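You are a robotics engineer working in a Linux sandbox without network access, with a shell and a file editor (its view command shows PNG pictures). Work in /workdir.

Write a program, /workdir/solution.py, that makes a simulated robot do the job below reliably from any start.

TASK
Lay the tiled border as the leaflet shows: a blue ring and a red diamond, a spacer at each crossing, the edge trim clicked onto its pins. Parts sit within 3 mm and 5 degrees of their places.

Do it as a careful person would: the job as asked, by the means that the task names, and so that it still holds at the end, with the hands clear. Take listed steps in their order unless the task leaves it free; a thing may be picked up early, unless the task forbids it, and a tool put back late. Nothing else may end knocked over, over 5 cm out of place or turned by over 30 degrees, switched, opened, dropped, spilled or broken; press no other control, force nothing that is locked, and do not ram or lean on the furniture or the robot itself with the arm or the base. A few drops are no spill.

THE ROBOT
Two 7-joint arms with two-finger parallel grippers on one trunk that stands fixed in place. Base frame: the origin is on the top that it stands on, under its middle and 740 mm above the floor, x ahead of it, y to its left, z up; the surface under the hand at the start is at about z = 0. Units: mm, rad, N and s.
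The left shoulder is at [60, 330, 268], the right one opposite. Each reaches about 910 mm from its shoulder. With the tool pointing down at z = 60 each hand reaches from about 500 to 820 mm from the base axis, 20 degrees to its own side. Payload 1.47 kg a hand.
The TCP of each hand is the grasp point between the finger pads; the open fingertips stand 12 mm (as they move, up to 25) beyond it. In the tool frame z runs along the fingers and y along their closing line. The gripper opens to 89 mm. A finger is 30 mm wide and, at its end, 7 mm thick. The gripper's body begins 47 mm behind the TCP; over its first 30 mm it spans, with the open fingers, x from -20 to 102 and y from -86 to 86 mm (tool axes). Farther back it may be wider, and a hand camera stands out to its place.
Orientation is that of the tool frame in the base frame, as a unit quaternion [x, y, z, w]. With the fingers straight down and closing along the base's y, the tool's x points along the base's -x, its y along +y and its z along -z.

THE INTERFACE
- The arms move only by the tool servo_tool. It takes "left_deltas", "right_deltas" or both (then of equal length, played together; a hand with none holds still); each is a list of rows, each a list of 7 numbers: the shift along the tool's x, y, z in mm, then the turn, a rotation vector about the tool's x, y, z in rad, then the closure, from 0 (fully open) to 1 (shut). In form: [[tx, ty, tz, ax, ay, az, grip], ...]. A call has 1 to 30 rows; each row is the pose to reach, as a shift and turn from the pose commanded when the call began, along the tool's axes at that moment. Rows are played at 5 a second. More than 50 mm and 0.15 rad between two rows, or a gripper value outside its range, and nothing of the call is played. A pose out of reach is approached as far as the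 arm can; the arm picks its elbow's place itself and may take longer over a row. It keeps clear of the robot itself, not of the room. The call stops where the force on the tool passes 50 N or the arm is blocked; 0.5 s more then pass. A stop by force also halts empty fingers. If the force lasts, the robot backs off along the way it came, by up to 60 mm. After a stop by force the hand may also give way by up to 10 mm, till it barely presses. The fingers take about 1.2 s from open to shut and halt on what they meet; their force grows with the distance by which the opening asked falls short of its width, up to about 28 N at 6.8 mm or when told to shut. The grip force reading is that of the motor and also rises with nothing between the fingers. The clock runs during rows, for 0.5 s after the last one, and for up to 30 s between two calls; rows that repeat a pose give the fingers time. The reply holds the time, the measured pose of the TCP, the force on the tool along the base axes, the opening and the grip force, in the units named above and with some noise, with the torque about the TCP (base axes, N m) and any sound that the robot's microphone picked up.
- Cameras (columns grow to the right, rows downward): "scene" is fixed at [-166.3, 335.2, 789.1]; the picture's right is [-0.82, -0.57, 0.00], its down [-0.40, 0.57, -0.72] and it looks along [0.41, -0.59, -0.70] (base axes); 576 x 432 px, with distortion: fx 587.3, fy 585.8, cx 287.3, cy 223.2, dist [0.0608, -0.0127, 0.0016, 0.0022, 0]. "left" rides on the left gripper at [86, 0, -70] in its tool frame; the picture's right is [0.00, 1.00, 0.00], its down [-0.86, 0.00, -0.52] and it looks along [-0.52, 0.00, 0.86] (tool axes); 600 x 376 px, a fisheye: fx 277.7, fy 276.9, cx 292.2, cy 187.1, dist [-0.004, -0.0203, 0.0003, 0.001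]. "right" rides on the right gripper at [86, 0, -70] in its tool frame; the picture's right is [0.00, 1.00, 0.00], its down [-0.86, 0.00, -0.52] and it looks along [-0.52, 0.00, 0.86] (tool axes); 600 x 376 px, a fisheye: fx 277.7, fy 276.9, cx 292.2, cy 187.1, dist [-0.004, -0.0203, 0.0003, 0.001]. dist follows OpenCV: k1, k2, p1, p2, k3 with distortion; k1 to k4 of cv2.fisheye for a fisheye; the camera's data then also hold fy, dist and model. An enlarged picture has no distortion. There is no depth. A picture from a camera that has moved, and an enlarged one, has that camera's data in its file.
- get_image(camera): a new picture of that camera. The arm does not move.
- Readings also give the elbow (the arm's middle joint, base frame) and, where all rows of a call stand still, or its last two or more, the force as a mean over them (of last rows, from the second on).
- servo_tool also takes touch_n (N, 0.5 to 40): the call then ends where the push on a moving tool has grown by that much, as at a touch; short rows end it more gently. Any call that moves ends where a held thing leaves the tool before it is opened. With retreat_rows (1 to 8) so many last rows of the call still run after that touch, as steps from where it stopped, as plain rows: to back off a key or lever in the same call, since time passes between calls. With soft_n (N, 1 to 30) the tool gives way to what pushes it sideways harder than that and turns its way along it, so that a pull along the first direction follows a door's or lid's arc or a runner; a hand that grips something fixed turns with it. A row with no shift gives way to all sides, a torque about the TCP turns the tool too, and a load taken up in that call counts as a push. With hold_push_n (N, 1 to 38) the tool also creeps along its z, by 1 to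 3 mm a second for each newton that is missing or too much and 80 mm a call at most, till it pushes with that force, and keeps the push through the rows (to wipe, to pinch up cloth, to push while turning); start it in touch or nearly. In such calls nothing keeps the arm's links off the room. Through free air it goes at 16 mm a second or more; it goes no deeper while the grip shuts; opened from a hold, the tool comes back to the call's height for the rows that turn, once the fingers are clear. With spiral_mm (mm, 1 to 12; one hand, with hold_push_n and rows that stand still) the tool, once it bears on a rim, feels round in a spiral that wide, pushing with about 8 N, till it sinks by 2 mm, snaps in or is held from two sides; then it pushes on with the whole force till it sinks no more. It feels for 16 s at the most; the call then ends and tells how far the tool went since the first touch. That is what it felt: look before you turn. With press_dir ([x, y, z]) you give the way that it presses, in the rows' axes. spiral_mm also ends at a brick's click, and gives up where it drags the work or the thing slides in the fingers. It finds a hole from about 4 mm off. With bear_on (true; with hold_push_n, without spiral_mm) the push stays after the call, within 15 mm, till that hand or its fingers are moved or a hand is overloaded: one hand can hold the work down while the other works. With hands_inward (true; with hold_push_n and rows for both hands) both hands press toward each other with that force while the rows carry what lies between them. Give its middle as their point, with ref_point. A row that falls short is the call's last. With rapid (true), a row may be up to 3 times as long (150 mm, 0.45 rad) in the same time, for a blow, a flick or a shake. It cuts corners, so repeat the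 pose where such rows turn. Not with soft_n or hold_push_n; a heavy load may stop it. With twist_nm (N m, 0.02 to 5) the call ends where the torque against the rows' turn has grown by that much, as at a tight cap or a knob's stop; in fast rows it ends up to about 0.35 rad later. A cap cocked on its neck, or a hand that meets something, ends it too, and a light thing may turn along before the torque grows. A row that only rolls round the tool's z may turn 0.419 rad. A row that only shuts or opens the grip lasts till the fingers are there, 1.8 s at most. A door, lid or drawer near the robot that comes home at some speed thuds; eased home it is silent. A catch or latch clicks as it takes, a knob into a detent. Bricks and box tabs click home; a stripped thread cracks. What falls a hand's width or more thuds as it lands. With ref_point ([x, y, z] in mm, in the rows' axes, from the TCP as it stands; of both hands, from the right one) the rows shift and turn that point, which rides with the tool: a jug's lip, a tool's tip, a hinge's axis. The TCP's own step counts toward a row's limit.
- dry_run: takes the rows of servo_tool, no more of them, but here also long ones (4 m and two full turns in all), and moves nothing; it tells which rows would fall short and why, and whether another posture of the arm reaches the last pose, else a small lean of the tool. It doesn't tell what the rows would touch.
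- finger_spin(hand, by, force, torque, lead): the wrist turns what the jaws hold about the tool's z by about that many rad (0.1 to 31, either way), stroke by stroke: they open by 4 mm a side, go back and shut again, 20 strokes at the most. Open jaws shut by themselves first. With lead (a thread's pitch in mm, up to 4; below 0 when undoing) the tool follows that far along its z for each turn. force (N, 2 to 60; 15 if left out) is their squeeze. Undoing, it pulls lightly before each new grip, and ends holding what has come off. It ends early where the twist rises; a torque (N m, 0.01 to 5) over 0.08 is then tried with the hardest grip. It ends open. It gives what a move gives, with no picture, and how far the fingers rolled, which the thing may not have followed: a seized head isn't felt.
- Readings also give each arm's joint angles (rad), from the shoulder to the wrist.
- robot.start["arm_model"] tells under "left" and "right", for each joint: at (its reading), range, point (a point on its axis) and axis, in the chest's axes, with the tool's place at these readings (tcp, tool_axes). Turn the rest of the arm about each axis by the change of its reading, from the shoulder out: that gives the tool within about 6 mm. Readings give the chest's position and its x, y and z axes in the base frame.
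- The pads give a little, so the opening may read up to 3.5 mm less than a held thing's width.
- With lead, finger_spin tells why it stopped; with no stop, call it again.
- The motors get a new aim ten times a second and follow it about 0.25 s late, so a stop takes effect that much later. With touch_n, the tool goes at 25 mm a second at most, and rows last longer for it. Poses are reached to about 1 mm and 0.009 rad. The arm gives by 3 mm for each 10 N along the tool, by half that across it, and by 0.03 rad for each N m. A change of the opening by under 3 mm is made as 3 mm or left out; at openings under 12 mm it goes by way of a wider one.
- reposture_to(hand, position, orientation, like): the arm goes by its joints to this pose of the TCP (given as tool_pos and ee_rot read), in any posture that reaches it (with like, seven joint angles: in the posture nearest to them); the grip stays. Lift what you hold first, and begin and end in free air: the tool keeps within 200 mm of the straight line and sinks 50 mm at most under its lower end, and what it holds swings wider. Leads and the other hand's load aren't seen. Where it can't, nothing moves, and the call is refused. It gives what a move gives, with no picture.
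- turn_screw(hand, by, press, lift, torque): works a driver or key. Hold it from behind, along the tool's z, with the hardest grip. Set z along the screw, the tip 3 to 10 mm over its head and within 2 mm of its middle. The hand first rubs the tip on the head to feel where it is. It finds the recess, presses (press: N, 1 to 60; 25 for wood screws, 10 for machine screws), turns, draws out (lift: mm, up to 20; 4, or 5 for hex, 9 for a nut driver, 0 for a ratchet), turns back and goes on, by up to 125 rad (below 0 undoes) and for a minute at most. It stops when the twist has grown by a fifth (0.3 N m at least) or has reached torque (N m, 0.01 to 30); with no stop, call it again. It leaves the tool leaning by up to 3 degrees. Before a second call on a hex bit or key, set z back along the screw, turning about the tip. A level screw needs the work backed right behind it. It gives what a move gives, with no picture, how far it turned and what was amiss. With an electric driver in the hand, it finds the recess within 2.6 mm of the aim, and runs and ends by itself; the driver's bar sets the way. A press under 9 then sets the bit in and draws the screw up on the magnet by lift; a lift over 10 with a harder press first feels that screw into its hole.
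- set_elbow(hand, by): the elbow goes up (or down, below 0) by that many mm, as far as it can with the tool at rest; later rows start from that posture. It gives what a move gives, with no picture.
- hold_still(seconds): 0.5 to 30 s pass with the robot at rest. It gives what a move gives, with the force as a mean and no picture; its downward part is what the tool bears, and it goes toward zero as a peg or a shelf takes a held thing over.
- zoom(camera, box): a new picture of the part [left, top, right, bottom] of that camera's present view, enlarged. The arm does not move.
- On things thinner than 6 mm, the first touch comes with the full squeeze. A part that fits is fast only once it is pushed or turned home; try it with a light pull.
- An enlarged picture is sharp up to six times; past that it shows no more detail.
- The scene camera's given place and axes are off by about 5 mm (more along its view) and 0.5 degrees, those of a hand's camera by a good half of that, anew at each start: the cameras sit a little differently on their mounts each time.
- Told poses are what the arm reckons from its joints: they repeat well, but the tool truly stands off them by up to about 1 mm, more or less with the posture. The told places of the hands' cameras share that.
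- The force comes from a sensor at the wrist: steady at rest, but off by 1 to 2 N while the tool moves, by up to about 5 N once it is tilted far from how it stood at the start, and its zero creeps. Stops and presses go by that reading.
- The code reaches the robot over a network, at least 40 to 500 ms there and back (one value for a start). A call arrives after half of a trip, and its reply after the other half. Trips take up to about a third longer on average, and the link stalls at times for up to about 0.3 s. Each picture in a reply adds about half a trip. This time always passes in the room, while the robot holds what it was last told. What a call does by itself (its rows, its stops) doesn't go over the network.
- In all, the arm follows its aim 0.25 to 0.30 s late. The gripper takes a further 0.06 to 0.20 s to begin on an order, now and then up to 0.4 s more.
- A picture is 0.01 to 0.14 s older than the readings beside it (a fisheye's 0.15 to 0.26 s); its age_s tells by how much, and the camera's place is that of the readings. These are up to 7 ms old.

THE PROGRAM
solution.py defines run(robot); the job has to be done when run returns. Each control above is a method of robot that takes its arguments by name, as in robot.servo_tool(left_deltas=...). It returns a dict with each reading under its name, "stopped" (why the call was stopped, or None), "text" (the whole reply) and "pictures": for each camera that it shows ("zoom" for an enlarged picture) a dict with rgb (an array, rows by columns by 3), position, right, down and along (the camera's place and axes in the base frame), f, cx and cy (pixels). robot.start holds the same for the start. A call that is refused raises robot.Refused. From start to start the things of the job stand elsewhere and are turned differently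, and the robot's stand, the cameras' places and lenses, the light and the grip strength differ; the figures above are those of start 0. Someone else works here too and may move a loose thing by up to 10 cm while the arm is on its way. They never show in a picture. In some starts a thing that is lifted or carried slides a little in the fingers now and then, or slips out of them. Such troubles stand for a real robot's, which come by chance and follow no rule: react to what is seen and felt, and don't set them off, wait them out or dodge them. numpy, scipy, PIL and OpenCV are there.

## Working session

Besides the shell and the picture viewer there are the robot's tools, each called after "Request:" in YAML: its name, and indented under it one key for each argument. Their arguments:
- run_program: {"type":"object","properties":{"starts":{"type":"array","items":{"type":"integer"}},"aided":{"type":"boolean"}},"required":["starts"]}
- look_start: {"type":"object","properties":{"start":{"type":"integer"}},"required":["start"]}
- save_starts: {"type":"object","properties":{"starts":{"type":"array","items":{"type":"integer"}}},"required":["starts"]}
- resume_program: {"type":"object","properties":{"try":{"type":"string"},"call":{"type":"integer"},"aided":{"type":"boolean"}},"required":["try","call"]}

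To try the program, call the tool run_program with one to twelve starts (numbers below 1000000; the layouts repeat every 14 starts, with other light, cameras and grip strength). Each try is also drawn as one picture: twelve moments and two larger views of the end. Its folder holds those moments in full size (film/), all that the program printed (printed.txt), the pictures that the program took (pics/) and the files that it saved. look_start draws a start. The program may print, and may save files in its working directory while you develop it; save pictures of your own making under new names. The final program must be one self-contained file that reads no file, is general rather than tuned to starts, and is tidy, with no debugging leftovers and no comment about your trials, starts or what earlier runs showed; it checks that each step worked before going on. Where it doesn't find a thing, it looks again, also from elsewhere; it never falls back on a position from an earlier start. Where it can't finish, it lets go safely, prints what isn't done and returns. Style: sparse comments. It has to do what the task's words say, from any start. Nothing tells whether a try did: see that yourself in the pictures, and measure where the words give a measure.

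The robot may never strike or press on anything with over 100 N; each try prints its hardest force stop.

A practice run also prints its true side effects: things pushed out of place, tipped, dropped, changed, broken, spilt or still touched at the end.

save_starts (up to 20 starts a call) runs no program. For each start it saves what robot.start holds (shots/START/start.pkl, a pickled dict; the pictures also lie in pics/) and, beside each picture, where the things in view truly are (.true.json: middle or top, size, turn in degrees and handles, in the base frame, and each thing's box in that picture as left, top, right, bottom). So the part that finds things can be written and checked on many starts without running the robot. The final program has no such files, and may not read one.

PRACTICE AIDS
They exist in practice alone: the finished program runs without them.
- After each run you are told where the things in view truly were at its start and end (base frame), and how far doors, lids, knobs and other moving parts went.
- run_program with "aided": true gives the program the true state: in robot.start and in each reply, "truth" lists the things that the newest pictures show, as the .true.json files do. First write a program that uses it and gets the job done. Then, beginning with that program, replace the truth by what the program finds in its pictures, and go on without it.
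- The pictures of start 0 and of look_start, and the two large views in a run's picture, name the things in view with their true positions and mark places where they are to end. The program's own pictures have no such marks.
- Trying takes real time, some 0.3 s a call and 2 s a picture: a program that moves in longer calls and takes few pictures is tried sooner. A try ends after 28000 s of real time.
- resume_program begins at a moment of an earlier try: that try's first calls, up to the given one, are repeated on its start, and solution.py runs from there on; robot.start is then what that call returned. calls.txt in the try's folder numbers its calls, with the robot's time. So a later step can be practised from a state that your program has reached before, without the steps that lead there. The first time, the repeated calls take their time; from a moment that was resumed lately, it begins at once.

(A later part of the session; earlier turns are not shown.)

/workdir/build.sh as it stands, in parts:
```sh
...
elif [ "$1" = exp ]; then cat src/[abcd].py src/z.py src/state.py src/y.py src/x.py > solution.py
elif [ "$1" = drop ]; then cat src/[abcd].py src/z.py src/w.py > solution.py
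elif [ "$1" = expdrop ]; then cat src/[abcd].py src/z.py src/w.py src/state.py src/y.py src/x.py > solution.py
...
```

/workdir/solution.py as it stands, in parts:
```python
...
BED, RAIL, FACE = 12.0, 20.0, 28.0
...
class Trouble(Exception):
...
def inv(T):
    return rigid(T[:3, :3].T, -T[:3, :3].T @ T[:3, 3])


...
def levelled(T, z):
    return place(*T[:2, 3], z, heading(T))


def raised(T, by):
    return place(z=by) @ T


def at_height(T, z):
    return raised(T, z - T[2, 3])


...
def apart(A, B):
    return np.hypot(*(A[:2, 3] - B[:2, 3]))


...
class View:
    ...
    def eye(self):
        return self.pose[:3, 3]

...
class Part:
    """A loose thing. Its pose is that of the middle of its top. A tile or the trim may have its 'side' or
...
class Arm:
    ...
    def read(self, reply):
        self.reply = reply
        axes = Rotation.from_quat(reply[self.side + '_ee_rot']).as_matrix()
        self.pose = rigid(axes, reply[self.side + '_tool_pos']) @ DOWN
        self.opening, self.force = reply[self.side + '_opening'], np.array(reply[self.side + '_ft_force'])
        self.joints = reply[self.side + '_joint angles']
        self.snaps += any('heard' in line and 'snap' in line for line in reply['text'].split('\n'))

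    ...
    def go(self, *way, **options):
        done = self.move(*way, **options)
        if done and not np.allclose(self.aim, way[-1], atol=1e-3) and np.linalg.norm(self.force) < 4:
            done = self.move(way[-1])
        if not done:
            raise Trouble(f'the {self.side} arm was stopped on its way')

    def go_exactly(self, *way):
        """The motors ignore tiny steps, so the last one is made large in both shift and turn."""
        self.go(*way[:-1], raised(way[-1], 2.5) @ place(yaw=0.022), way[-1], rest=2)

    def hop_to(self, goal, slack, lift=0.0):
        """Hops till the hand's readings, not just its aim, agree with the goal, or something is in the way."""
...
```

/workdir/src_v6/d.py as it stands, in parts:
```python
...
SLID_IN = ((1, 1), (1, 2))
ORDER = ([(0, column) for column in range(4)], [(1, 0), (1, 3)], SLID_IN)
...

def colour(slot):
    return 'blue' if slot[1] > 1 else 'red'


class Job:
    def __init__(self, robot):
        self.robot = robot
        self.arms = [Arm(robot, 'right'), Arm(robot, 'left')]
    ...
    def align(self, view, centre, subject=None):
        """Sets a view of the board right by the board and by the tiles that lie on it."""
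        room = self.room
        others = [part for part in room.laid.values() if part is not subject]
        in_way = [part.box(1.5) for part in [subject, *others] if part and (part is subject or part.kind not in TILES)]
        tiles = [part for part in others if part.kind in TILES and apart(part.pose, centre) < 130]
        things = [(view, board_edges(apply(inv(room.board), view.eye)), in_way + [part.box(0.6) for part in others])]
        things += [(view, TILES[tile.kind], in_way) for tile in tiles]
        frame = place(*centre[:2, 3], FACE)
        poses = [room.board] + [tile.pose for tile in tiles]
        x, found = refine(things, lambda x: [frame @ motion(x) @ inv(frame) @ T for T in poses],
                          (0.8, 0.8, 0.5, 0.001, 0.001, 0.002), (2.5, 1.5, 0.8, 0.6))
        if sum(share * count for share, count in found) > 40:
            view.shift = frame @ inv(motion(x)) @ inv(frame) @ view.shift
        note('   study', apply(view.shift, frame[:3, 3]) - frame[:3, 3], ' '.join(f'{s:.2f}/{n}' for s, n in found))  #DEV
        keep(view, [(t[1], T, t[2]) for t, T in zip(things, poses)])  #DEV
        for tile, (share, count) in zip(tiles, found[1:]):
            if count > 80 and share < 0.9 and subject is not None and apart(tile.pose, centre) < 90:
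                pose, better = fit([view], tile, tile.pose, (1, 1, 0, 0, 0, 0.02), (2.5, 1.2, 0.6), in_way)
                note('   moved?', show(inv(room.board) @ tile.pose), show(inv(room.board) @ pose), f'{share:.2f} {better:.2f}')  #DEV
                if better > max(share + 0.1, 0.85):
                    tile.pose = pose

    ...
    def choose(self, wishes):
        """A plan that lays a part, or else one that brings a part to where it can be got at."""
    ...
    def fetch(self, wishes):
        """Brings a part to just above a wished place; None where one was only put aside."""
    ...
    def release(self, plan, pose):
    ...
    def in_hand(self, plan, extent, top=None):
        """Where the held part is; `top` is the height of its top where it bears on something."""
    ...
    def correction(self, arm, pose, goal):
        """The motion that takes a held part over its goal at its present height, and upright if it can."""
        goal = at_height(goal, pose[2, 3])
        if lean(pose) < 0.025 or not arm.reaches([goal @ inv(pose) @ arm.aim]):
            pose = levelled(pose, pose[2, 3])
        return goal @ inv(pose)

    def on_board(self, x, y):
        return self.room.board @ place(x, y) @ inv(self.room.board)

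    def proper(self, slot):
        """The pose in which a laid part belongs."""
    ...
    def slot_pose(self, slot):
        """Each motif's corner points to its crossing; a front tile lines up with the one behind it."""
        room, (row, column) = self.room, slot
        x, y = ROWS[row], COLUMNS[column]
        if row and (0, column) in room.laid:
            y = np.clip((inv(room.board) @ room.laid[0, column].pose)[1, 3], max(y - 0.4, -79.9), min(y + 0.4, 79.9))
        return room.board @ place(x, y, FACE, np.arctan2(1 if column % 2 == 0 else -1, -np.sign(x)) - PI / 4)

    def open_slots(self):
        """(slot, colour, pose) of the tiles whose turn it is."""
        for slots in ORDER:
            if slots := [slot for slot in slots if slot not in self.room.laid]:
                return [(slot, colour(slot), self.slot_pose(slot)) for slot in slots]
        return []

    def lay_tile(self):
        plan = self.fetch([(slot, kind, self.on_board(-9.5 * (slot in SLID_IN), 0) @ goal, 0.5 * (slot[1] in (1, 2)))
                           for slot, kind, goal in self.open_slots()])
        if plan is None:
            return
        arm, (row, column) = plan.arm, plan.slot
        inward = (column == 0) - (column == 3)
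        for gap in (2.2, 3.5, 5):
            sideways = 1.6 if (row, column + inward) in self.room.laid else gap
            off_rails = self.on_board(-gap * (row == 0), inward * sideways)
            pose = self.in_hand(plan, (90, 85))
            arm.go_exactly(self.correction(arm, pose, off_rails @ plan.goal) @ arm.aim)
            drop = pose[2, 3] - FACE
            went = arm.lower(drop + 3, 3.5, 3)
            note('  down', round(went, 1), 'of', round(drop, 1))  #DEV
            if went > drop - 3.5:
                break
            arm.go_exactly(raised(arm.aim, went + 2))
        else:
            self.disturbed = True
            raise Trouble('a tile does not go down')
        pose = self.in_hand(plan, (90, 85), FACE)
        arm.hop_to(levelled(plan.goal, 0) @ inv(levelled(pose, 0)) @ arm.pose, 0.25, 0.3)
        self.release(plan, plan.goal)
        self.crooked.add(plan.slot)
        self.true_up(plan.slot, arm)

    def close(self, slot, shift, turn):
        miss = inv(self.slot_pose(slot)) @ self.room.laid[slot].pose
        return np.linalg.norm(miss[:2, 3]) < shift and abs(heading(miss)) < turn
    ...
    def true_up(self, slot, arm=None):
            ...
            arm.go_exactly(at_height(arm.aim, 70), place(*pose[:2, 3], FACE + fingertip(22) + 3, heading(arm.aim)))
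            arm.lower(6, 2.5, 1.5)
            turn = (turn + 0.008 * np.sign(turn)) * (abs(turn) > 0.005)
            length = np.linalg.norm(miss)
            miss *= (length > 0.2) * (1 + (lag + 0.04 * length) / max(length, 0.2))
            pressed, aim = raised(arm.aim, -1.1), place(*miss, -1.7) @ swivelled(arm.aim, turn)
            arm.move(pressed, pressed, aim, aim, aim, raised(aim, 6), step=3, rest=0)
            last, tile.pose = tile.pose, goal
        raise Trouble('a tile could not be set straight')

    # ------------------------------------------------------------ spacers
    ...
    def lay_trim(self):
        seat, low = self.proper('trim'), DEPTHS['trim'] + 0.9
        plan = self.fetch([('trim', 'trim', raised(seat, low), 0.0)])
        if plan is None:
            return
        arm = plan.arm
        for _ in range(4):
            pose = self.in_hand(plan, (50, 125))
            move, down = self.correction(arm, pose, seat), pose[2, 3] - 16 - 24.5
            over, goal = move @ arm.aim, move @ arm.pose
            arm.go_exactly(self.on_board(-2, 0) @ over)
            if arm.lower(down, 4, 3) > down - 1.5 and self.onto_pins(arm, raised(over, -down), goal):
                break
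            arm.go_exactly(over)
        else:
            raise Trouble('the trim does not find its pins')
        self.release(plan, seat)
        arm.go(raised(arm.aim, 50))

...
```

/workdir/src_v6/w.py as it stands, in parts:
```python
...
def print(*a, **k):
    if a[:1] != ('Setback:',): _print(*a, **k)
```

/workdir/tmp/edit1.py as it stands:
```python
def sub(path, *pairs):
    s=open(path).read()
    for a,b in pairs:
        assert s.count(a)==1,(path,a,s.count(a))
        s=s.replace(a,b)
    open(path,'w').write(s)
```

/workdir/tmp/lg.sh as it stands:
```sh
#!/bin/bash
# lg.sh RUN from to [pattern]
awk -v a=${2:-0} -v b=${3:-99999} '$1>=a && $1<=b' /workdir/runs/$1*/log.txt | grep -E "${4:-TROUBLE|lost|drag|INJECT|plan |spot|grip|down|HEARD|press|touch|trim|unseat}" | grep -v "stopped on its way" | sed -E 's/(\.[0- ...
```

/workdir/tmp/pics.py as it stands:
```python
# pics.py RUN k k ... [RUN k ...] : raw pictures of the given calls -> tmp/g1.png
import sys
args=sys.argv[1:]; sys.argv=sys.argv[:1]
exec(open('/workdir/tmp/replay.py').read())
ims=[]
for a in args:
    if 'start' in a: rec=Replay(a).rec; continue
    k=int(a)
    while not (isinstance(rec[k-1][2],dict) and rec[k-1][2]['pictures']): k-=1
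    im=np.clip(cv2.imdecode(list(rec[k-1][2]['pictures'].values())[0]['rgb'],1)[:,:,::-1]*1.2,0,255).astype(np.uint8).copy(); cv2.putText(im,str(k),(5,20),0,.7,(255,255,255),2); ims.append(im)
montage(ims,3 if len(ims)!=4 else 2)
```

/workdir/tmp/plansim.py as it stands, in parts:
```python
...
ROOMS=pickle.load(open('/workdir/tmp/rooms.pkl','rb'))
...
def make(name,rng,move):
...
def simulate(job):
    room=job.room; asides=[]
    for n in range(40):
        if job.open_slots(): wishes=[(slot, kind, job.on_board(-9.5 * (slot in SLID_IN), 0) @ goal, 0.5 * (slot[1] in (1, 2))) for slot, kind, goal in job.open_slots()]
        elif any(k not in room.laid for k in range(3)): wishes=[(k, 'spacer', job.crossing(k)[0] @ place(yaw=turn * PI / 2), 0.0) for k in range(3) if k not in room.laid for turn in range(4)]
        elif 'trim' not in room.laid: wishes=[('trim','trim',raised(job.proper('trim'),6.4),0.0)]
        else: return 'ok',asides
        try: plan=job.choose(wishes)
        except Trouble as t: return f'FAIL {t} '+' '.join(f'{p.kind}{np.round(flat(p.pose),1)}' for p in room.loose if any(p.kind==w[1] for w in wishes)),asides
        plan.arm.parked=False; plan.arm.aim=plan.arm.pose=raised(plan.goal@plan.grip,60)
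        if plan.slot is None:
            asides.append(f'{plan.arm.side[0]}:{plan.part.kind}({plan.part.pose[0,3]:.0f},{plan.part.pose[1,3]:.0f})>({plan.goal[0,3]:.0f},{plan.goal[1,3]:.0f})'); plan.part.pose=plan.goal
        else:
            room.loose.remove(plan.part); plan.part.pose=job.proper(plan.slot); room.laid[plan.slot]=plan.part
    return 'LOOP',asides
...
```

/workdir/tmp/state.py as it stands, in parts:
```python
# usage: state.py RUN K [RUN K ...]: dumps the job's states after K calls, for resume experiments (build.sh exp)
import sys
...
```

```bash
cd /workdir && cp tmp/final_v6.py solution.py; n=$(grep "does not go down" runs/045_start84/log.txt | awk '{print $1}'); tmp/lg.sh 045_start84 $((n-45)) $((n+45)) "TROUBLE|lost|plan |down|held|inspect|tile|cut|HEARD" | cut -c1-130; echo; grep -h -E "cut|HEARD" runs/045_start8[56]/log.txt | sed -E 's/(\.[0-9])[0-9]/\1/g' | cut -c1-230 | grep -v snap
```

```text
 51 plan right blue [381.8 -54.0 16.0 y-10.4 l0.0] pick [381.8 -54.0 33.1 y-10.4 l0.0] -> (0, 3) [333.7 -149.4 28.0 y179.7 l0.0]
 63 held [28.7 80.2 47.5 y179.4 l0.4] 0.9 slid [-1.7 -0.0 -0.3 y-0.8 l0.4]
 65 down 20.3 of 19.6
 66 held [25.7 77.4 28.0 y-179.9 l0.6] 0.9 slid [0.2 -0.0 -0.3 y0.0 l0.0]
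 71 tile (0, 3) off [0.0 0.1] 0.1 0.8
 73 plan right red [287.4 -419.4 16.0 y-1.9 l0.0] pick [287.4 -419.4 33.1 y88.0 l0.0] -> (0, 1) [333.2 -256.0 28.0 y179.7 l0.0]
 85 held [27.9 -26.9 46.8 y-179.9 l0.8] 0.9 slid [0.2 0.8 -1.5 y0.0 l0.5]
 87 down 3.6 of 18.8
 89 held [24.9 -26.6 48.7 y-179.8 l0.6] 0.9 slid [0.1 0.0 -0.0 y0.0 l0.1]
 91 down 5.8 of 20.8
 93 held [22.8 -26.6 50.2 y179.9 l0.6] 0.9 slid [-0.2 0.2 -0.1 y-0.1 l0.1]
 95 down 7.8 of 22.2
 96 TROUBLE a tile does not go down 
110 lost red top 67 [330.0 -411.8 16.2 y179.4 l1.1] 1.0
117 inspect (0, 0) [1.2 3.5 0.0 y0.1 l0.0] 0.1
117 TROUBLE a red part has left its place 
123 lost red top 71 [302.1 -245.5 27.6 y89.3 l1.1] 1.0
125 plan right red [302.1 -245.5 27.6 y89.3 l1.1] pick [301.8 -245.5 44.7 y89.3 l1.1] -> None [360.0 -58.1 16.0 y89.3 l0.0]

 65   cut right [339.1 -138.2 67.4 y-156.5 l0.3] aim [338.1 -137.2 68.1 y-156.3 l0.0] [-0.3, -0.1, -0.2] stopped in row 20 (right hand): the held thing left the tool; the commanded pose is now the measured one
382   cut right [241.0 -230.7 52.3 y-90.1 l0.2] aim [245.1 -229.7 53.3 y-90.0 l0.1] [0.9, -0.9, 1.6] 
 41   cut right [316.5 -515.3 68.2 y-85.0 l0.1] aim [316.2 -514.8 68.1 y-84.8 l0.0] [0.1, 0.0, -0.1] stopped in row 3 (right hand): the held thing left the tool; the commanded pose is now the measured one
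249   cut right [270.6 -204.3 67.8 y90.8 l0.2] aim [269.7 -203.5 65.1 y90.0 l0.0] [0.0, -0.1, 0.1] stopped in row 8 (right hand): the held thing left the tool; the commanded pose is now the measured one
438   cut right [244.1 -232.6 52.2 y-90.1 l0.3] aim [247.3 -230.1 53.7 y-90.1 l0.2] [0.3, -0.4, 0.5] 
```

```bash
cd /workdir && sed -n 1,16p runs/045_start84/log.txt | sed -E 's/(\.[0-9])[0-9]/\1/g' | cut -c1-170; python3 tmp/pics.py 045_start84 43 46 50 63 85 117
```

```text
 15 board left [306.0 -230.4 0.0 y0.0 l0.0] [ 0.9   0.8  0.6  0.    0.4  -0.1 ]
 30 board right [306.5 -229.2 0.0 y-0.2 l0.0] [-3.5  -0.1 -4.4 -0.0  0.2  0.2]
 30 stock r(290,-38) b(382,-54) r(287,-419) r(384,70) b(217,-499) r(403,-421) b(272,61) b(196,-413) s(121,-56) s(147,-112) s(218,-48) t(191,-198)
 32 plan right red [289.7 -38.4 16.0 y157.3 l0.0] pick [289.7 -38.4 33.1 y157.3 l0.0] -> (0, 0) [333.0 -309.2 28.0 y89.7 l0.0]
 35   spot red [290.2 -37.3 16.0 y157.0 l0.0] 0.9 moved 1.2
 39   grip 50.0 27.2
 42    study [-0.0  0.0  0.5] 0.9/144
 42   held [27.6 -78.4 48.0 y89.7 l0.3] 0.9 slid [1.6 -0.5 -0.8 y-0.4 l0.4]
 44   down 20.3 of 20.0
 45    study [-0.1  0.1  0.8] 0.8/127
 45   held [24.4 -77.8 27.9 y89.7 l0.4] 0.9 slid [-0.4 -0.2 0.2 y-0.1 l0.4]
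 49    study [-0.1  0.0  0.6] 0.9/184
 49   tile (0, 0) off [-0.0 -0.0] 0.0 1.0
 49     slits (0, 0) 3.2
 51 plan right blue [381.8 -54.0 16.0 y-10.4 l0.0] pick [381.8 -54.0 33.1 y-10.4 l0.0] -> (0, 3) [333.7 -149.4 28.0 y179.7 l0.0]
 55   spot blue [381.9 -53.0 16.0 y-11.0 l0.0] 1.0 moved 1.0
```

View /workdir/tmp/g1.png

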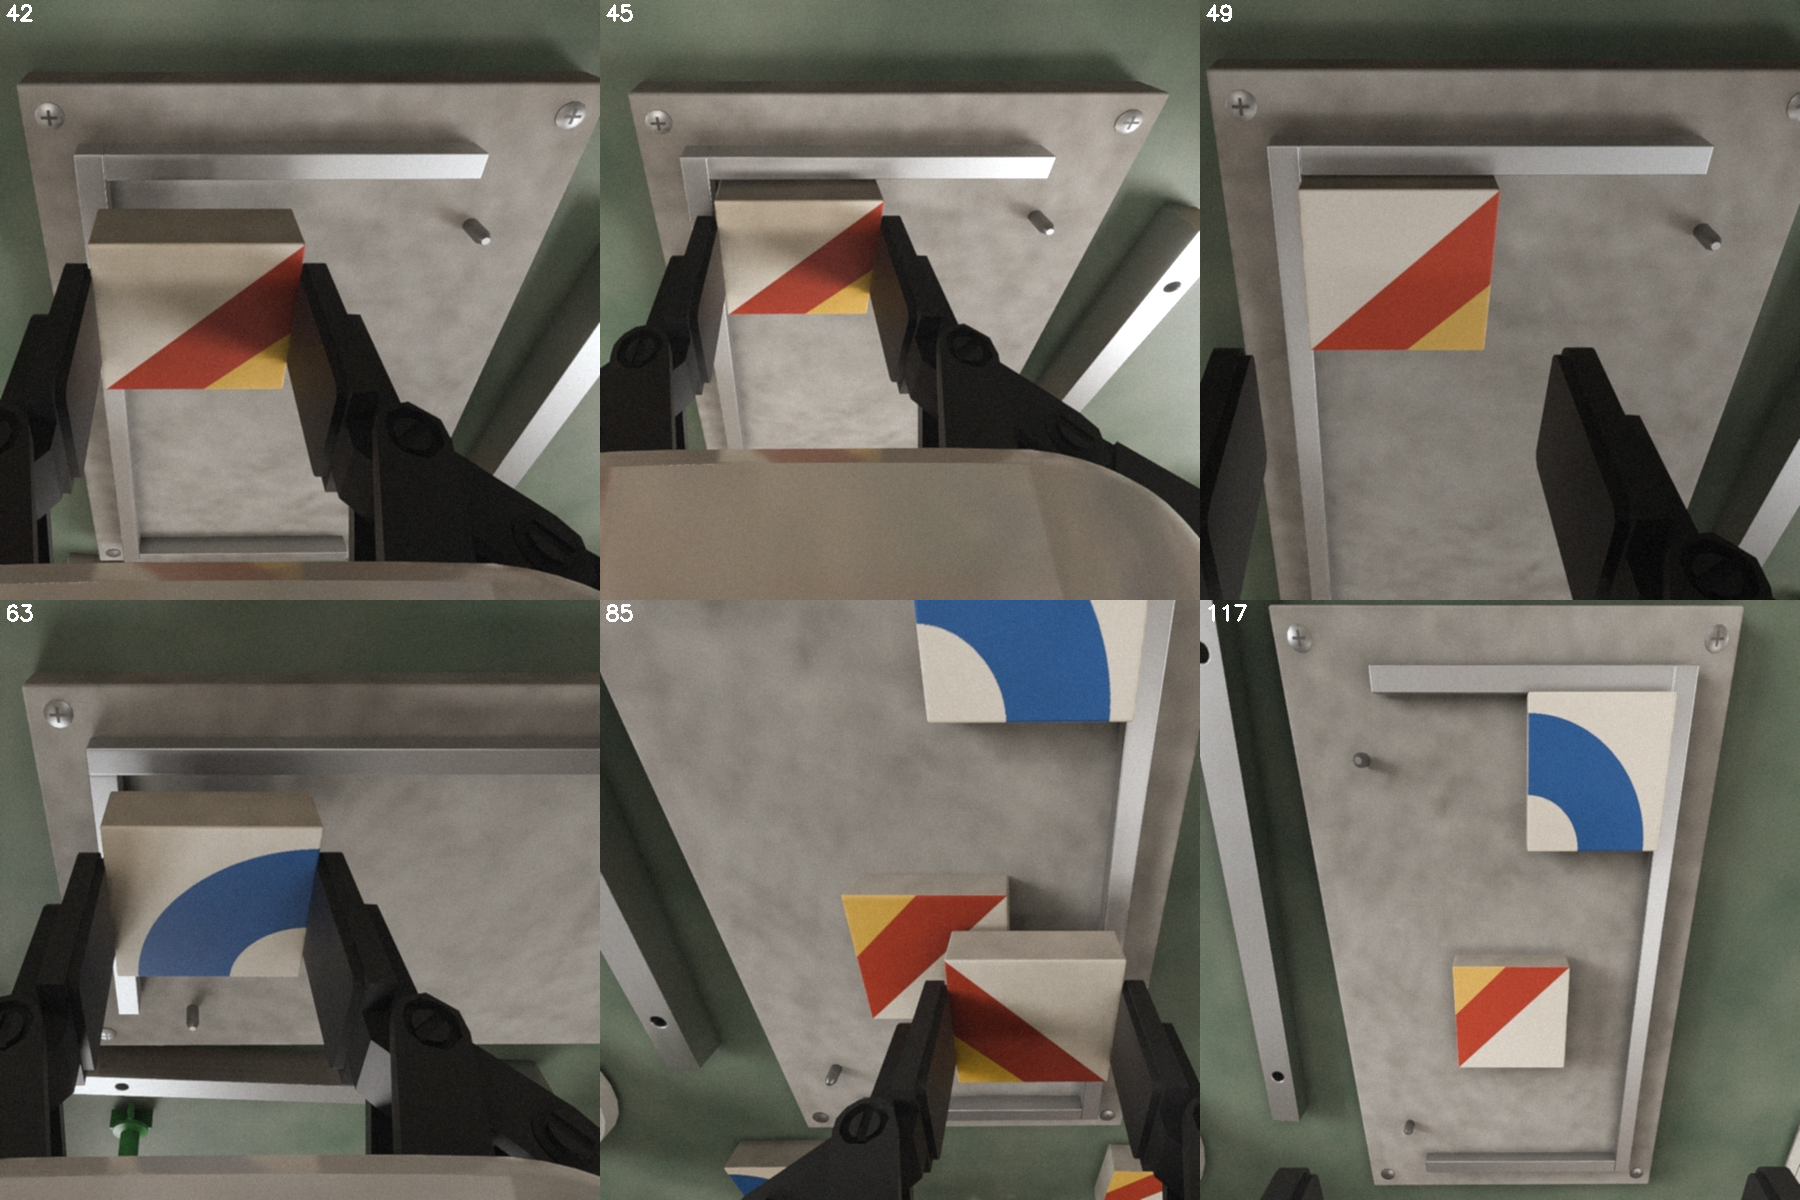

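```bash
cd /workdir; python3 - <<'EOF'
import glob,re,collections
import numpy as np
rows=[]
for f in sorted(glob.glob('runs/04[45]*/log.txt')+glob.glob('runs/03[67]*/log.txt')+glob.glob('runs/041*/log.txt')):
    for l in open(f):
        if ' study ' in l:
            s=re.findall(r'(\d\.\d\d)/(\d+)',l)
            for a,n in s[1:]: rows.append((float(a),int(n),f[5:16],int(l.split()[0])))
print(len(rows))
for lo,hi in ((20,50),(50,80),(80,999)):
    r=[x for x in rows if lo<x[1]<=hi]
    print(lo,hi,len(r),np.histogram([x[0] for x in r],np.arange(0,1.11,.1))[0])
print([x for x in rows if x[1]>50 and x[0]<0.4])
EOF
```

```text
8793
20 50 660 [  3   1   6   6  18   6  27  61  60  58 414]
50 80 2242 [   2    7   11    9   29   36  122  108  269  290 1359]
80 999 5229 [  12    2    5   10   17   55  115  259  874 1072 2808]
[(0.28, 53, '036_start48', 202), (0.26, 61, '036_start48', 586), (0.36, 96, '036_start48', 602), (0.19, 53, '036_start48', 612), (0.38, 105, '036_start48', 789), (0.29, 114, '036_start50', 773), (0.0, 108, '036_start50', 796), (0.03, 112, '037_start54', 734), (0.31, 120, '037_start54', 783), (0.09, 128, '037_start54', 817), (0.32, 112, '037_start54', 817), (0.39, 66, '037_start54', 873), (0.0, 83, '037_start54', 873), (0.33, 84, '037_start54', 887), (0.01, 83, '037_start54', 887), (0.15, 138, '037_start56', 284), (0.3, 60, '037_start57', 257), (0.39, 61, '037_start58', 1106), (0.21, 84, '037_start58', 1119), (0.22, 106, '037_start58', 1119), (0.0, 85, '037_start59', 1005), (0.15, 66, '041_start63', 750), (0.19, 70, '041_start63', 758), (0.17, 69, '041_start63', 766), (0.17, 69, '041_start63', 771), (0.38, 58, '041_start64', 146), (0.36, 138, '041_start64', 623), (0.33, 138, '041_start64', 623), (0.0, 107, '041_start65', 724), (0.0, 128, '041_start65',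 985), (0.31, 113, '041_start65', 985), (0.28, 103, '041_start66', 839), (0.27, 106, '041_start66', 839), (0.29, 75, '041_start67', 213), (0.31, 78, '041_start67', 216), (0.27, 63, '041_start67', 220), (0.25, 59, '041_start67', 225), (0.38, 61, '041_start67', 1077), (0.0, 85, '041_start67', 1077), (0.31, 138, '041_start68', 526), (0.03, 66, '041_start68', 981), (0.07, 74, '041_start68', 990), (0.0, 120, '041_start68', 1025), (0.0, 127, '041_start68', 1061), (0.14, 66, '044_start75', 311), (0.38, 65, '044_start76', 390), (0.34, 105, '044_start76', 415), (0.36, 53, '045_start83', 318), (0.24, 54, '045_start84', 93), (0.01, 138, '045_start84', 117), (0.17, 138, '045_start84', 117), (0.33, 54, '045_start86', 109), (0.18, 72, '045_start86', 135), (0.24, 76, '045_start86', 138), (0.27, 66, '045_start86', 143), (0.27, 66, '045_start86', 148), (0.27, 66, '045_start86', 153), (0.39, 71, '045_start97', 287)]
```

```bash
cd /workdir && python3 - <<'EOF'
exec(open('/workdir/tmp/edit1.py').read())
sub('src/d.py',
("""            if count > 80 and share < 0.9 and subject is not None and apart(tile.pose, centre) < 90:
""","""            self.disturbed |= count > 80 and share < 0.15
            if count > 80 and share < 0.9 and subject is not None and apart(tile.pose, centre) < 90:
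"""),
("""    def open_slots(self):
        \"\"\"(slot, colour, pose) of the tiles whose turn it is.\"\"\"
        for slots in ORDER:
            if slots := [slot for slot in slots if slot not in self.room.laid]:
                return [(slot, colour(slot), self.slot_pose(slot)) for slot in slots]
        return []

    def lay_tile(self):
        plan = self.fetch([(slot, kind, self.on_board(-9.5 * (slot in SLID_IN), 0) @ goal, 0.5 * (slot[1] in (1, 2)))
                           for slot, kind, goal in self.open_slots()])
        if plan is None:
            return
        arm, (row, column) = plan.arm, plan.slot
        inward = (column == 0) - (column == 3)
        for gap in (2.2, 3.5, 5):
            sideways = 1.6 if (row, column + inward) in self.room.laid else gap
            off_rails = self.on_board(-gap * (row == 0), inward * sideways)
            pose = self.in_hand(plan, (90, 85))
            arm.go_exactly(self.correction(arm, pose, off_rails @ plan.goal) @ arm.aim)
            drop = pose[2, 3] - FACE
""","""    def open_slots(self):
        \"\"\"The slots whose turn it is.\"\"\"
        for slots in ORDER:
            if slots := [slot for slot in slots if slot not in self.room.laid]:
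                return slots
        return []

    def hemmed_in(self, slot):
        \"\"\"Whether a later part is already there, where a finger would have to go.\"\"\"
        row, column = slot
        later = (1, column) if row == 0 else 'trim' if slot in SLID_IN else (1, column + inward(column))
        return later in self.room.laid

    def landing(self, slot):
        \"\"\"Where a tile is let go: in its place, in front of it, or just above it where it is hemmed in.\"\"\"
        row, column = slot
        if self.hemmed_in(slot):
            return raised(self.on_board(1.8 if row else -1.8, 1.6 * inward(column)) @ self.slot_pose(slot), 7)
        return self.on_board(-9.5 * (slot in SLID_IN), 0) @ self.slot_pose(slot)

    def lay_tile(self):
        room, slots = self.room, self.open_slots()
        for k in range(3):
            if k in room.laid and any(column - k in (0, 1) for _, column in slots):
                room.loose.append(room.laid.pop(k))
        plan = self.fetch([(slot, colour(slot), self.landing(slot), 0.5 * (slot[1] in (1, 2))) for slot in slots])
        if plan is None:
            return
        arm, (row, column), hemmed = plan.arm, plan.slot, self.hemmed_in(plan.slot)
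        for gap in (2.2, 3.5, 5):
            sideways = 1.6 if (row, column + inward(column)) in room.laid else gap
            off_rails = np.eye(4) if hemmed else self.on_board(-gap * (row == 0), inward(column) * sideways)
            pose = self.in_hand(plan, (90, 85))
            arm.go_exactly(self.correction(arm, pose, off_rails @ plan.goal) @ arm.aim)
            drop = pose[2, 3] - plan.goal[2, 3]
"""),
("""        pose = self.in_hand(plan, (90, 85), FACE)
        arm.hop_to(levelled(plan.goal, 0) @ inv(levelled(pose, 0)) @ arm.pose, 0.25, 0.3)
        self.release(plan, plan.goal)
""","""        if hemmed:
            arm.go(raised(arm.aim, 1.5))
        else:
            pose = self.in_hand(plan, (90, 85), FACE)
            arm.hop_to(levelled(plan.goal, 0) @ inv(levelled(pose, 0)) @ arm.pose, 0.25, 0.3)
        self.release(plan, at_height(plan.goal, FACE))
"""),
("""def colour(slot):
    return 'blue' if slot[1] > 1 else 'red'
""","""def colour(slot):
    return 'blue' if slot[1] > 1 else 'red'


def inward(column):
    return (column == 0) - (column == 3)
"""),
("""        raise Trouble('a tile could not be set straight')
""","""        self.disturbed = True
        raise Trouble('a tile could not be set straight')
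"""),
("""        else:
            raise Trouble('the trim does not find its pins')
""","""        else:
            self.disturbed = True
            raise Trouble('the trim does not find its pins')
"""),
)
sub('tmp/plansim.py',("wishes=[(slot, kind, job.on_board(-9.5 * (slot in SLID_IN), 0) @ goal, 0.5 * (slot[1] in (1, 2))) for slot, kind, goal in job.open_slots()]","wishes=[(slot, colour(slot), job.landing(slot), 0.5 * (slot[1] in (1, 2))) for slot in job.open_slots()]"))
sub('build.sh',("""elif [ "$1" = drop ]""","""elif [ "$1" = phantom ]; then cat src/[abcd].py src/z.py src/v.py > solution.py
elif [ "$1" = drop ]"""))
open('src/v.py','w').write('''

# ---- fault injection (development only): one slot is believed to be filled
_explore, _align = Job.explore, Job.align
_LATE = [False]
def _phantom_explore(self):
    _explore(self)
    k = int(round(sum(p.pose[0, 3] + p.pose[1, 3] for p in self.room.loose) * 1000))
    slot, _LATE[0] = CASES[k % len(CASES)]
    self.room.laid[slot] = Part(colour(slot), self.slot_pose(slot))
    print('PHANTOM', slot, 'late' if _LATE[0] else 'early')
def _late_align(self, view, centre, subject=None):
    was = self.disturbed
    _align(self, view, centre, subject)
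    if _LATE[0]: self.disturbed = was
Job.explore, Job.align = _phantom_explore, _late_align
CASES = [((0, 0), True), ((0, 1), True), ((0, 3), True), ((1, 0), True), ((1, 3), True), ((0, 2), False), ((0, 0), False)]
''')
EOF
./build.sh phantom; cat > tmp/p3.py <<'EOF'
import sys; sys.argv=sys.argv[:1]
exec(open('/workdir/tmp/plansim.py').read())
# each slot emptied from a finished border, in each layout
for i,name in enumerate(list(ROOMS)[:14]):
    out=[]
    for slot in itertools.product((0,1),range(4)):
        job,_=make(name,np.random.default_rng(i),None); room=job.room
        keepers=[[p for p in room.loose if p.kind==colour(slot)][(slot[0]*2+slot[1])%4]]
        room.loose=keepers
        for s in [*itertools.product((0,1),range(4)),0,1,2,'trim']:
            if s!=slot and not (s in range(3) and slot[1]-s in (0,1)): room.laid[s]=Part(colour(s) if isinstance(s,tuple) else 'trim' if s=='trim' else 'spacer',job.proper(s))
        res='loop'
        for n in range(4):
            try: plan=job.choose([(slot,colour(slot),job.landing(slot),0)])
            except (Trouble,Dragged) as t: res='FAIL'; break
            if plan.slot is not None: res=str(n); break
            plan.part.pose=plan.goal
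        out.append(res)
    print(i,*out,end=' | ')
EOF
python3 tmp/p3.py
```

```text
2054 solution.py
0 0 0 0 1 0 0 0 0 | 1 0 0 0 0 0 0 0 1 | 2 0 1 0 0 0 0 0 0 | 3 0 0 0 1 0 0 0 0 | 4 0 0 0 0 0 0 0 0 | 5 0 0 0 0 0 0 0 1 | 6 0 0 0 0 0 0 0 0 | 7 0 0 0 0 0 0 0 0 | 8 0 0 0 1 0 1 0 0 | 9 0 0 0 0 0 0 0 0 | 10 0 0 0 0 0 0 0 0 | 11 0 0 0 0 1 0 0 0 | 12 0 0 0 0 1 0 0 0 | 13 0 0 0 1 0 0 0 0 | 
```

Request:
run_program:
  starts: [100,102,104,105,107]

```text
start 100: the program ran to its end; ended at 828 s after 586 calls; force stops 0; side effects: none; picture: runs/046_start100/film.png
truly, at the start (base frame, mm): blue cement tile middle [378.0, -57.0, 8.0], turned 2.0 degrees; blue cement tile middle [316.0, -514.0, 8.0], turned -85.0 degrees; blue cement tile middle [273.0, 37.0, 8.0], turned 99.0 degrees; blue cement tile middle [220.0, -417.0, 8.0], turned -151.0 degrees; red cement tile middle [405.0, -435.0, 8.0], turned 101.0 degrees; red cement tile middle [290.0, -48.0, 8.0], turned 172.0 degrees; red cement tile middle [298.0, -432.0, 8.0], turned 4.0 degrees; red cement tile middle [370.0, 91.0, 8.0], turned -105.0 degrees; green cross spacer middle [180.0, -58.0, 13.0], turned -106.0 degrees; green cross spacer middle [110.0, -80.0, 13.0], turned -85.0 degrees; green cross spacer middle [205.0, 109.0, 13.0], turned -76.0 degrees; front edge trim middle [166.0, -216.0, 8.0], turned -87.0 degrees; leaflet middle [551.0, -165.0, 133.0], turned -84.0 degrees; red handwheel middle [360.0, 230.0, 11.0], turned -90.0 degrees; chrome cover dome middle [275.0, 190.0, 12.0], turned -90.0 degrees; brass bonnet middle [190.0, 205.0, 29.0], turned -90.0 degrees
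truly, at the end (base frame, mm): blue cement tile middle [332.0, -203.0, 20.0], turned 90.0 degrees; blue cement tile middle [332.0, -150.0, 20.0], turned 180.0 degrees; blue cement tile middle [279.0, -150.0, 20.0], turned -90.0 degrees; blue cement tile middle [279.0, -203.0, 20.0], turned 0.0 degrees; red cement tile middle [332.0, -256.0, 20.0], turned 180.0 degrees; red cement tile middle [332.0, -310.0, 20.0], turned 90.0 degrees; red cement tile middle [278.0, -310.0, 20.0], turned 0.0 degrees; red cement tile middle [278.0, -257.0, 20.0], turned -90.0 degrees; green cross spacer middle [306.0, -230.0, 32.0], turned -90.0 degrees; green cross spacer middle [305.0, -284.0, 32.0], turned -90.0 degrees; green cross spacer middle [306.0, -176.0, 32.0], turned -91.0 degrees; front edge trim middle [246.0, -230.0, 20.0], turned -90.0 degrees; red handwheel middle [360.0, 230.0, 11.0], turned -90.0 degrees; chrome cover dome middle [275.0, 190.0, 12.0], turned -90.0 degrees; brass bonnet middle [190.0, 205.0, 29.0], turned -90.0 degrees; leaflet middle [564.0, 475.0, 133.0], turned -90.0 degrees
PHANTOM (0, 1) late
Setback: a red part has left its place
Setback: a spacer part has left its place
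The border is laid.

start 102: the program ran to its end; ended at 938 s after 511 calls; force stops 0; side effects: none; picture: runs/046_start102/film.png
truly, at the start (base frame, mm): blue cement tile middle [429.0, -94.0, 8.0], turned 18.0 degrees; blue cement tile middle [413.0, -586.0, 8.0], turned -76.0 degrees; blue cement tile middle [368.0, -16.0, 8.0], turned 89.0 degrees; blue cement tile middle [238.0, -504.0, 8.0], turned -165.0 degrees; red cement tile middle [443.0, -458.0, 8.0], turned 90.0 degrees; red cement tile middle [333.0, -97.0, 8.0], turned -169.0 degrees; red cement tile middle [337.0, -498.0, 8.0], turned -27.0 degrees; red cement tile middle [579.0, -60.0, 8.0], turned -93.0 degrees; green cross spacer middle [262.0, -119.0, 13.0], turned -68.0 degrees; green cross spacer middle [184.0, -106.0, 13.0], turned -54.0 degrees; green cross spacer middle [155.0, -6.0, 13.0], turned -50.0 degrees; front edge trim middle [178.0, -249.0, 8.0], turned -80.0 degrees; leaflet middle [601.0, -320.0, 133.0], turned -95.0 degrees; red handwheel middle [410.0, 180.0, 11.0], turned -90.0 degrees; chrome cover dome middle [325.0, 140.0, 12.0], turned -90.0 degrees; brass bonnet middle [240.0, 155.0, 29.0], turned -90.0 degrees
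truly, at the end (base frame, mm): blue cement tile middle [329.0, -200.0, 20.0], turned -90.0 degrees; blue cement tile middle [329.0, -253.0, 20.0], turned 0.0 degrees; blue cement tile middle [382.0, -200.0, 20.0], turned -179.0 degrees; blue cement tile middle [382.0, -253.0, 20.0], turned 90.0 degrees; red cement tile middle [443.0, -458.0, 8.0], turned 90.0 degrees; red cement tile middle [329.0, -360.0, 20.0], turned 0.0 degrees; red cement tile middle [382.0, -306.0, 20.0], turned -180.0 degrees; red cement tile middle [329.0, -306.0, 20.0], turned -90.0 degrees; green cross spacer middle [356.0, -227.0, 32.0], turned -90.0 degrees; green cross spacer middle [356.0, -280.0, 32.0], turned -90.0 degrees; green cross spacer middle [356.0, -333.0, 32.0], turned -90.0 degrees; front edge trim middle [296.0, -280.0, 20.0], turned -90.0 degrees; blue index button middle [320.0, 225.0, 7.0], turned -90.0 degrees; chrome cover dome middle [325.0, 140.0, 12.0], turned -90.0 degrees; brass bonnet middle [240.0, 155.0, 29.0], turned -90.0 degrees; red handwheel middle [410.0, 180.0, 11.0], turned -90.0 degrees
PHANTOM (0, 0) late
Setback: a red part has left its place
Setback: a part is out of reach
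Setback: a place is out of reach
Setback: a part is out of reach
Setback: a place is out of reach
Setback: a part is out of reach
Setback: a place is out of reach
Setback: a part is out of reach
Setback: a place is out of reach
Setback: a part is out of reach
Setback: a place is out of reach
Setback: a part is out of reach
Setback: a place is out of reach
Setback: a part is out of reach
Not done: 1 tiles, the last check

start 104: the program ran to its end; ended at 691 s after 458 calls; force stops 0; side effects: none; picture: runs/046_start104/film.png
truly, at the start (base frame, mm): blue cement tile middle [384.0, -143.0, 8.0], turned -5.0 degrees; blue cement tile middle [404.0, -630.0, 8.0], turned -63.0 degrees; blue cement tile middle [307.0, -14.0, 8.0], turned 78.0 degrees; blue cement tile middle [100.0, -458.0, 8.0], turned -143.0 degrees; red cement tile middle [411.0, -524.0, 8.0], turned 91.0 degrees; red cement tile middle [285.0, -100.0, 8.0], turned -149.0 degrees; red cement tile middle [303.0, -532.0, 8.0], turned -37.0 degrees; red cement tile middle [424.0, -20.0, 8.0], turned -61.0 degrees; green cross spacer middle [219.0, -145.0, 13.0], turned -77.0 degrees; green cross spacer middle [184.0, -79.0, 13.0], turned -66.0 degrees; green cross spacer middle [153.0, -123.0, 13.0], turned -74.0 degrees; front edge trim middle [160.0, -284.0, 8.0], turned -98.0 degrees; leaflet middle [552.0, -287.0, 133.0], turned -89.0 degrees; red handwheel middle [360.0, 130.0, 11.0], turned -90.0 degrees; chrome cover dome middle [275.0, 90.0, 12.0], turned -90.0 degrees; blue index button middle [270.0, 175.0, 7.0], turned -90.0 degrees
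truly, at the end (base frame, mm): blue cement tile middle [332.0, -304.0, 20.0], turned 90.0 degrees; blue cement tile middle [279.0, -251.0, 20.0], turned -90.0 degrees; blue cement tile middle [332.0, -250.0, 20.0], turned 180.0 degrees; blue cement tile middle [279.0, -304.0, 20.0], turned 0.0 degrees; red cement tile middle [278.0, -410.0, 20.0], turned 0.0 degrees; red cement tile middle [332.0, -410.0, 20.0], turned 90.0 degrees; red cement tile middle [332.0, -357.0, 20.0], turned -180.0 degrees; red cement tile middle [278.0, -357.0, 20.0], turned -90.0 degrees; green cross spacer middle [306.0, -277.0, 32.0], turned -90.0 degrees; green cross spacer middle [306.0, -331.0, 32.0], turned -90.0 degrees; green cross spacer middle [305.0, -384.0, 32.0], turned -90.0 degrees; front edge trim middle [246.0, -330.0, 20.0], turned -90.0 degrees; blue index button middle [270.0, 175.0, 7.0], turned -90.0 degrees; red handwheel middle [360.0, 130.0, 11.0], turned -90.0 degrees; chrome cover dome middle [275.0, 90.0, 12.0], turned -90.0 degrees; brass jumper middle [175.0, 185.0, 15.0], turned -90.0 degrees
PHANTOM (1, 0) late
Setback: a red part has left its place
The border is laid.

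start 105: the program ran to its end; ended at 646 s after 480 calls; force stops 0; side effects: none; picture: runs/046_start105/film.png
truly, at the start (base frame, mm): blue cement tile middle [450.0, -77.0, 8.0], turned 10.0 degrees; blue cement tile middle [362.0, -569.0, 8.0], turned -61.0 degrees; blue cement tile middle [333.0, 17.0, 8.0], turned 120.0 degrees; blue cement tile middle [170.0, -449.0, 8.0], turned -176.0 degrees; red cement tile middle [449.0, -503.0, 8.0], turned 87.0 degrees; red cement tile middle [333.0, -100.0, 8.0], turned 170.0 degrees; red cement tile middle [264.0, -465.0, 8.0], turned -26.0 degrees; red cement tile middle [462.0, 26.0, 8.0], turned -101.0 degrees; green cross spacer middle [270.0, -102.0, 13.0], turned -68.0 degrees; green cross spacer middle [192.0, -56.0, 13.0], turned -75.0 degrees; green cross spacer middle [228.0, 22.0, 13.0], turned -79.0 degrees; front edge trim middle [209.0, -248.0, 8.0], turned -85.0 degrees; leaflet middle [602.0, -254.0, 133.0], turned -92.0 degrees; chrome cover dome middle [325.0, 140.0, 12.0], turned -90.0 degrees; red handwheel middle [410.0, 180.0, 11.0], turned -90.0 degrees; brass bonnet middle [240.0, 155.0, 29.0], turned -90.0 degrees
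truly, at the end (base frame, mm): blue cement tile middle [330.0, -200.0, 20.0], turned -90.0 degrees; blue cement tile middle [382.0, -200.0, 20.0], turned -180.0 degrees; blue cement tile middle [382.0, -253.0, 20.0], turned 90.0 degrees; blue cement tile middle [328.0, -253.0, 20.0], turned 0.0 degrees; red cement tile middle [329.0, -307.0, 20.0], turned -90.0 degrees; red cement tile middle [382.0, -307.0, 20.0], turned -180.0 degrees; red cement tile middle [382.0, -360.0, 20.0], turned 90.0 degrees; red cement tile middle [329.0, -360.0, 20.0], turned 0.0 degrees; green cross spacer middle [356.0, -227.0, 32.0], turned -90.0 degrees; green cross spacer middle [356.0, -334.0, 32.0], turned -90.0 degrees; green cross spacer middle [355.0, -280.0, 32.0], turned -90.0 degrees; front edge trim middle [296.0, -280.0, 20.0], turned -90.0 degrees; blue index button middle [320.0, 225.0, 7.0], turned -90.0 degrees; chrome cover dome middle [325.0, 140.0, 12.0], turned -90.0 degrees; brass bonnet middle [240.0, 155.0, 29.0], turned -90.0 degrees; red handwheel middle [410.0, 180.0, 11.0], turned -90.0 degrees
PHANTOM (0, 2) early
Setback: a blue part has left its place
Setback: the grip missed
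The border is laid.

start 107: the program ran to its end; ended at 722 s after 480 calls; force stops 0; side effects: none; picture: runs/046_start107/film.png
truly, at the start (base frame, mm): blue cement tile middle [408.0, -39.0, 8.0], turned -5.0 degrees; blue cement tile middle [363.0, -514.0, 8.0], turned -117.0 degrees; blue cement tile middle [279.0, 34.0, 8.0], turned 80.0 degrees; blue cement tile middle [189.0, -448.0, 8.0], turned -146.0 degrees; red cement tile middle [396.0, -393.0, 8.0], turned 108.0 degrees; red cement tile middle [297.0, -51.0, 8.0], turned 179.0 degrees; red cement tile middle [275.0, -453.0, 8.0], turned 7.0 degrees; red cement tile middle [373.0, 101.0, 8.0], turned -86.0 degrees; green cross spacer middle [175.0, -38.0, 13.0], turned -73.0 degrees; green cross spacer middle [243.0, -36.0, 13.0], turned -95.0 degrees; green cross spacer middle [153.0, 54.0, 13.0], turned -42.0 degrees; front edge trim middle [155.0, -281.0, 8.0], turned -89.0 degrees; leaflet middle [555.0, -197.0, 133.0], turned -91.0 degrees; red handwheel middle [360.0, 230.0, 11.0], turned -90.0 degrees; chrome cover dome middle [275.0, 190.0, 12.0], turned -90.0 degrees; brass bonnet middle [190.0, 205.0, 29.0], turned -90.0 degrees
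truly, at the end (base frame, mm): blue cement tile middle [332.0, -150.0, 20.0], turned -180.0 degrees; blue cement tile middle [279.0, -150.0, 20.0], turned -90.0 degrees; blue cement tile middle [332.0, -203.0, 20.0], turned 90.0 degrees; blue cement tile middle [279.0, -203.0, 20.0], turned 0.0 degrees; red cement tile middle [279.0, -256.0, 20.0], turned -90.0 degrees; red cement tile middle [332.0, -310.0, 20.0], turned 90.0 degrees; red cement tile middle [332.0, -257.0, 20.0], turned 180.0 degrees; red cement tile middle [279.0, -309.0, 20.0], turned 0.0 degrees; green cross spacer middle [306.0, -230.0, 32.0], turned -90.0 degrees; green cross spacer middle [306.0, -177.0, 32.0], turned -90.0 degrees; green cross spacer middle [306.0, -283.0, 32.0], turned -90.0 degrees; front edge trim middle [246.0, -230.0, 20.0], turned -90.0 degrees; red handwheel middle [360.0, 230.0, 11.0], turned -90.0 degrees; chrome cover dome middle [275.0, 190.0, 12.0], turned -90.0 degrees; brass bonnet middle [190.0, 205.0, 29.0], turned -90.0 degrees; leaflet middle [564.0, 475.0, 133.0], turned -90.0 degrees
PHANTOM (0, 3) late
Setback: the right arm was stopped on its way
Setback: a blue part has left its place
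Setback: the right arm was stopped on its way
Setback: the right arm was stopped on its way
The border is laid.
```

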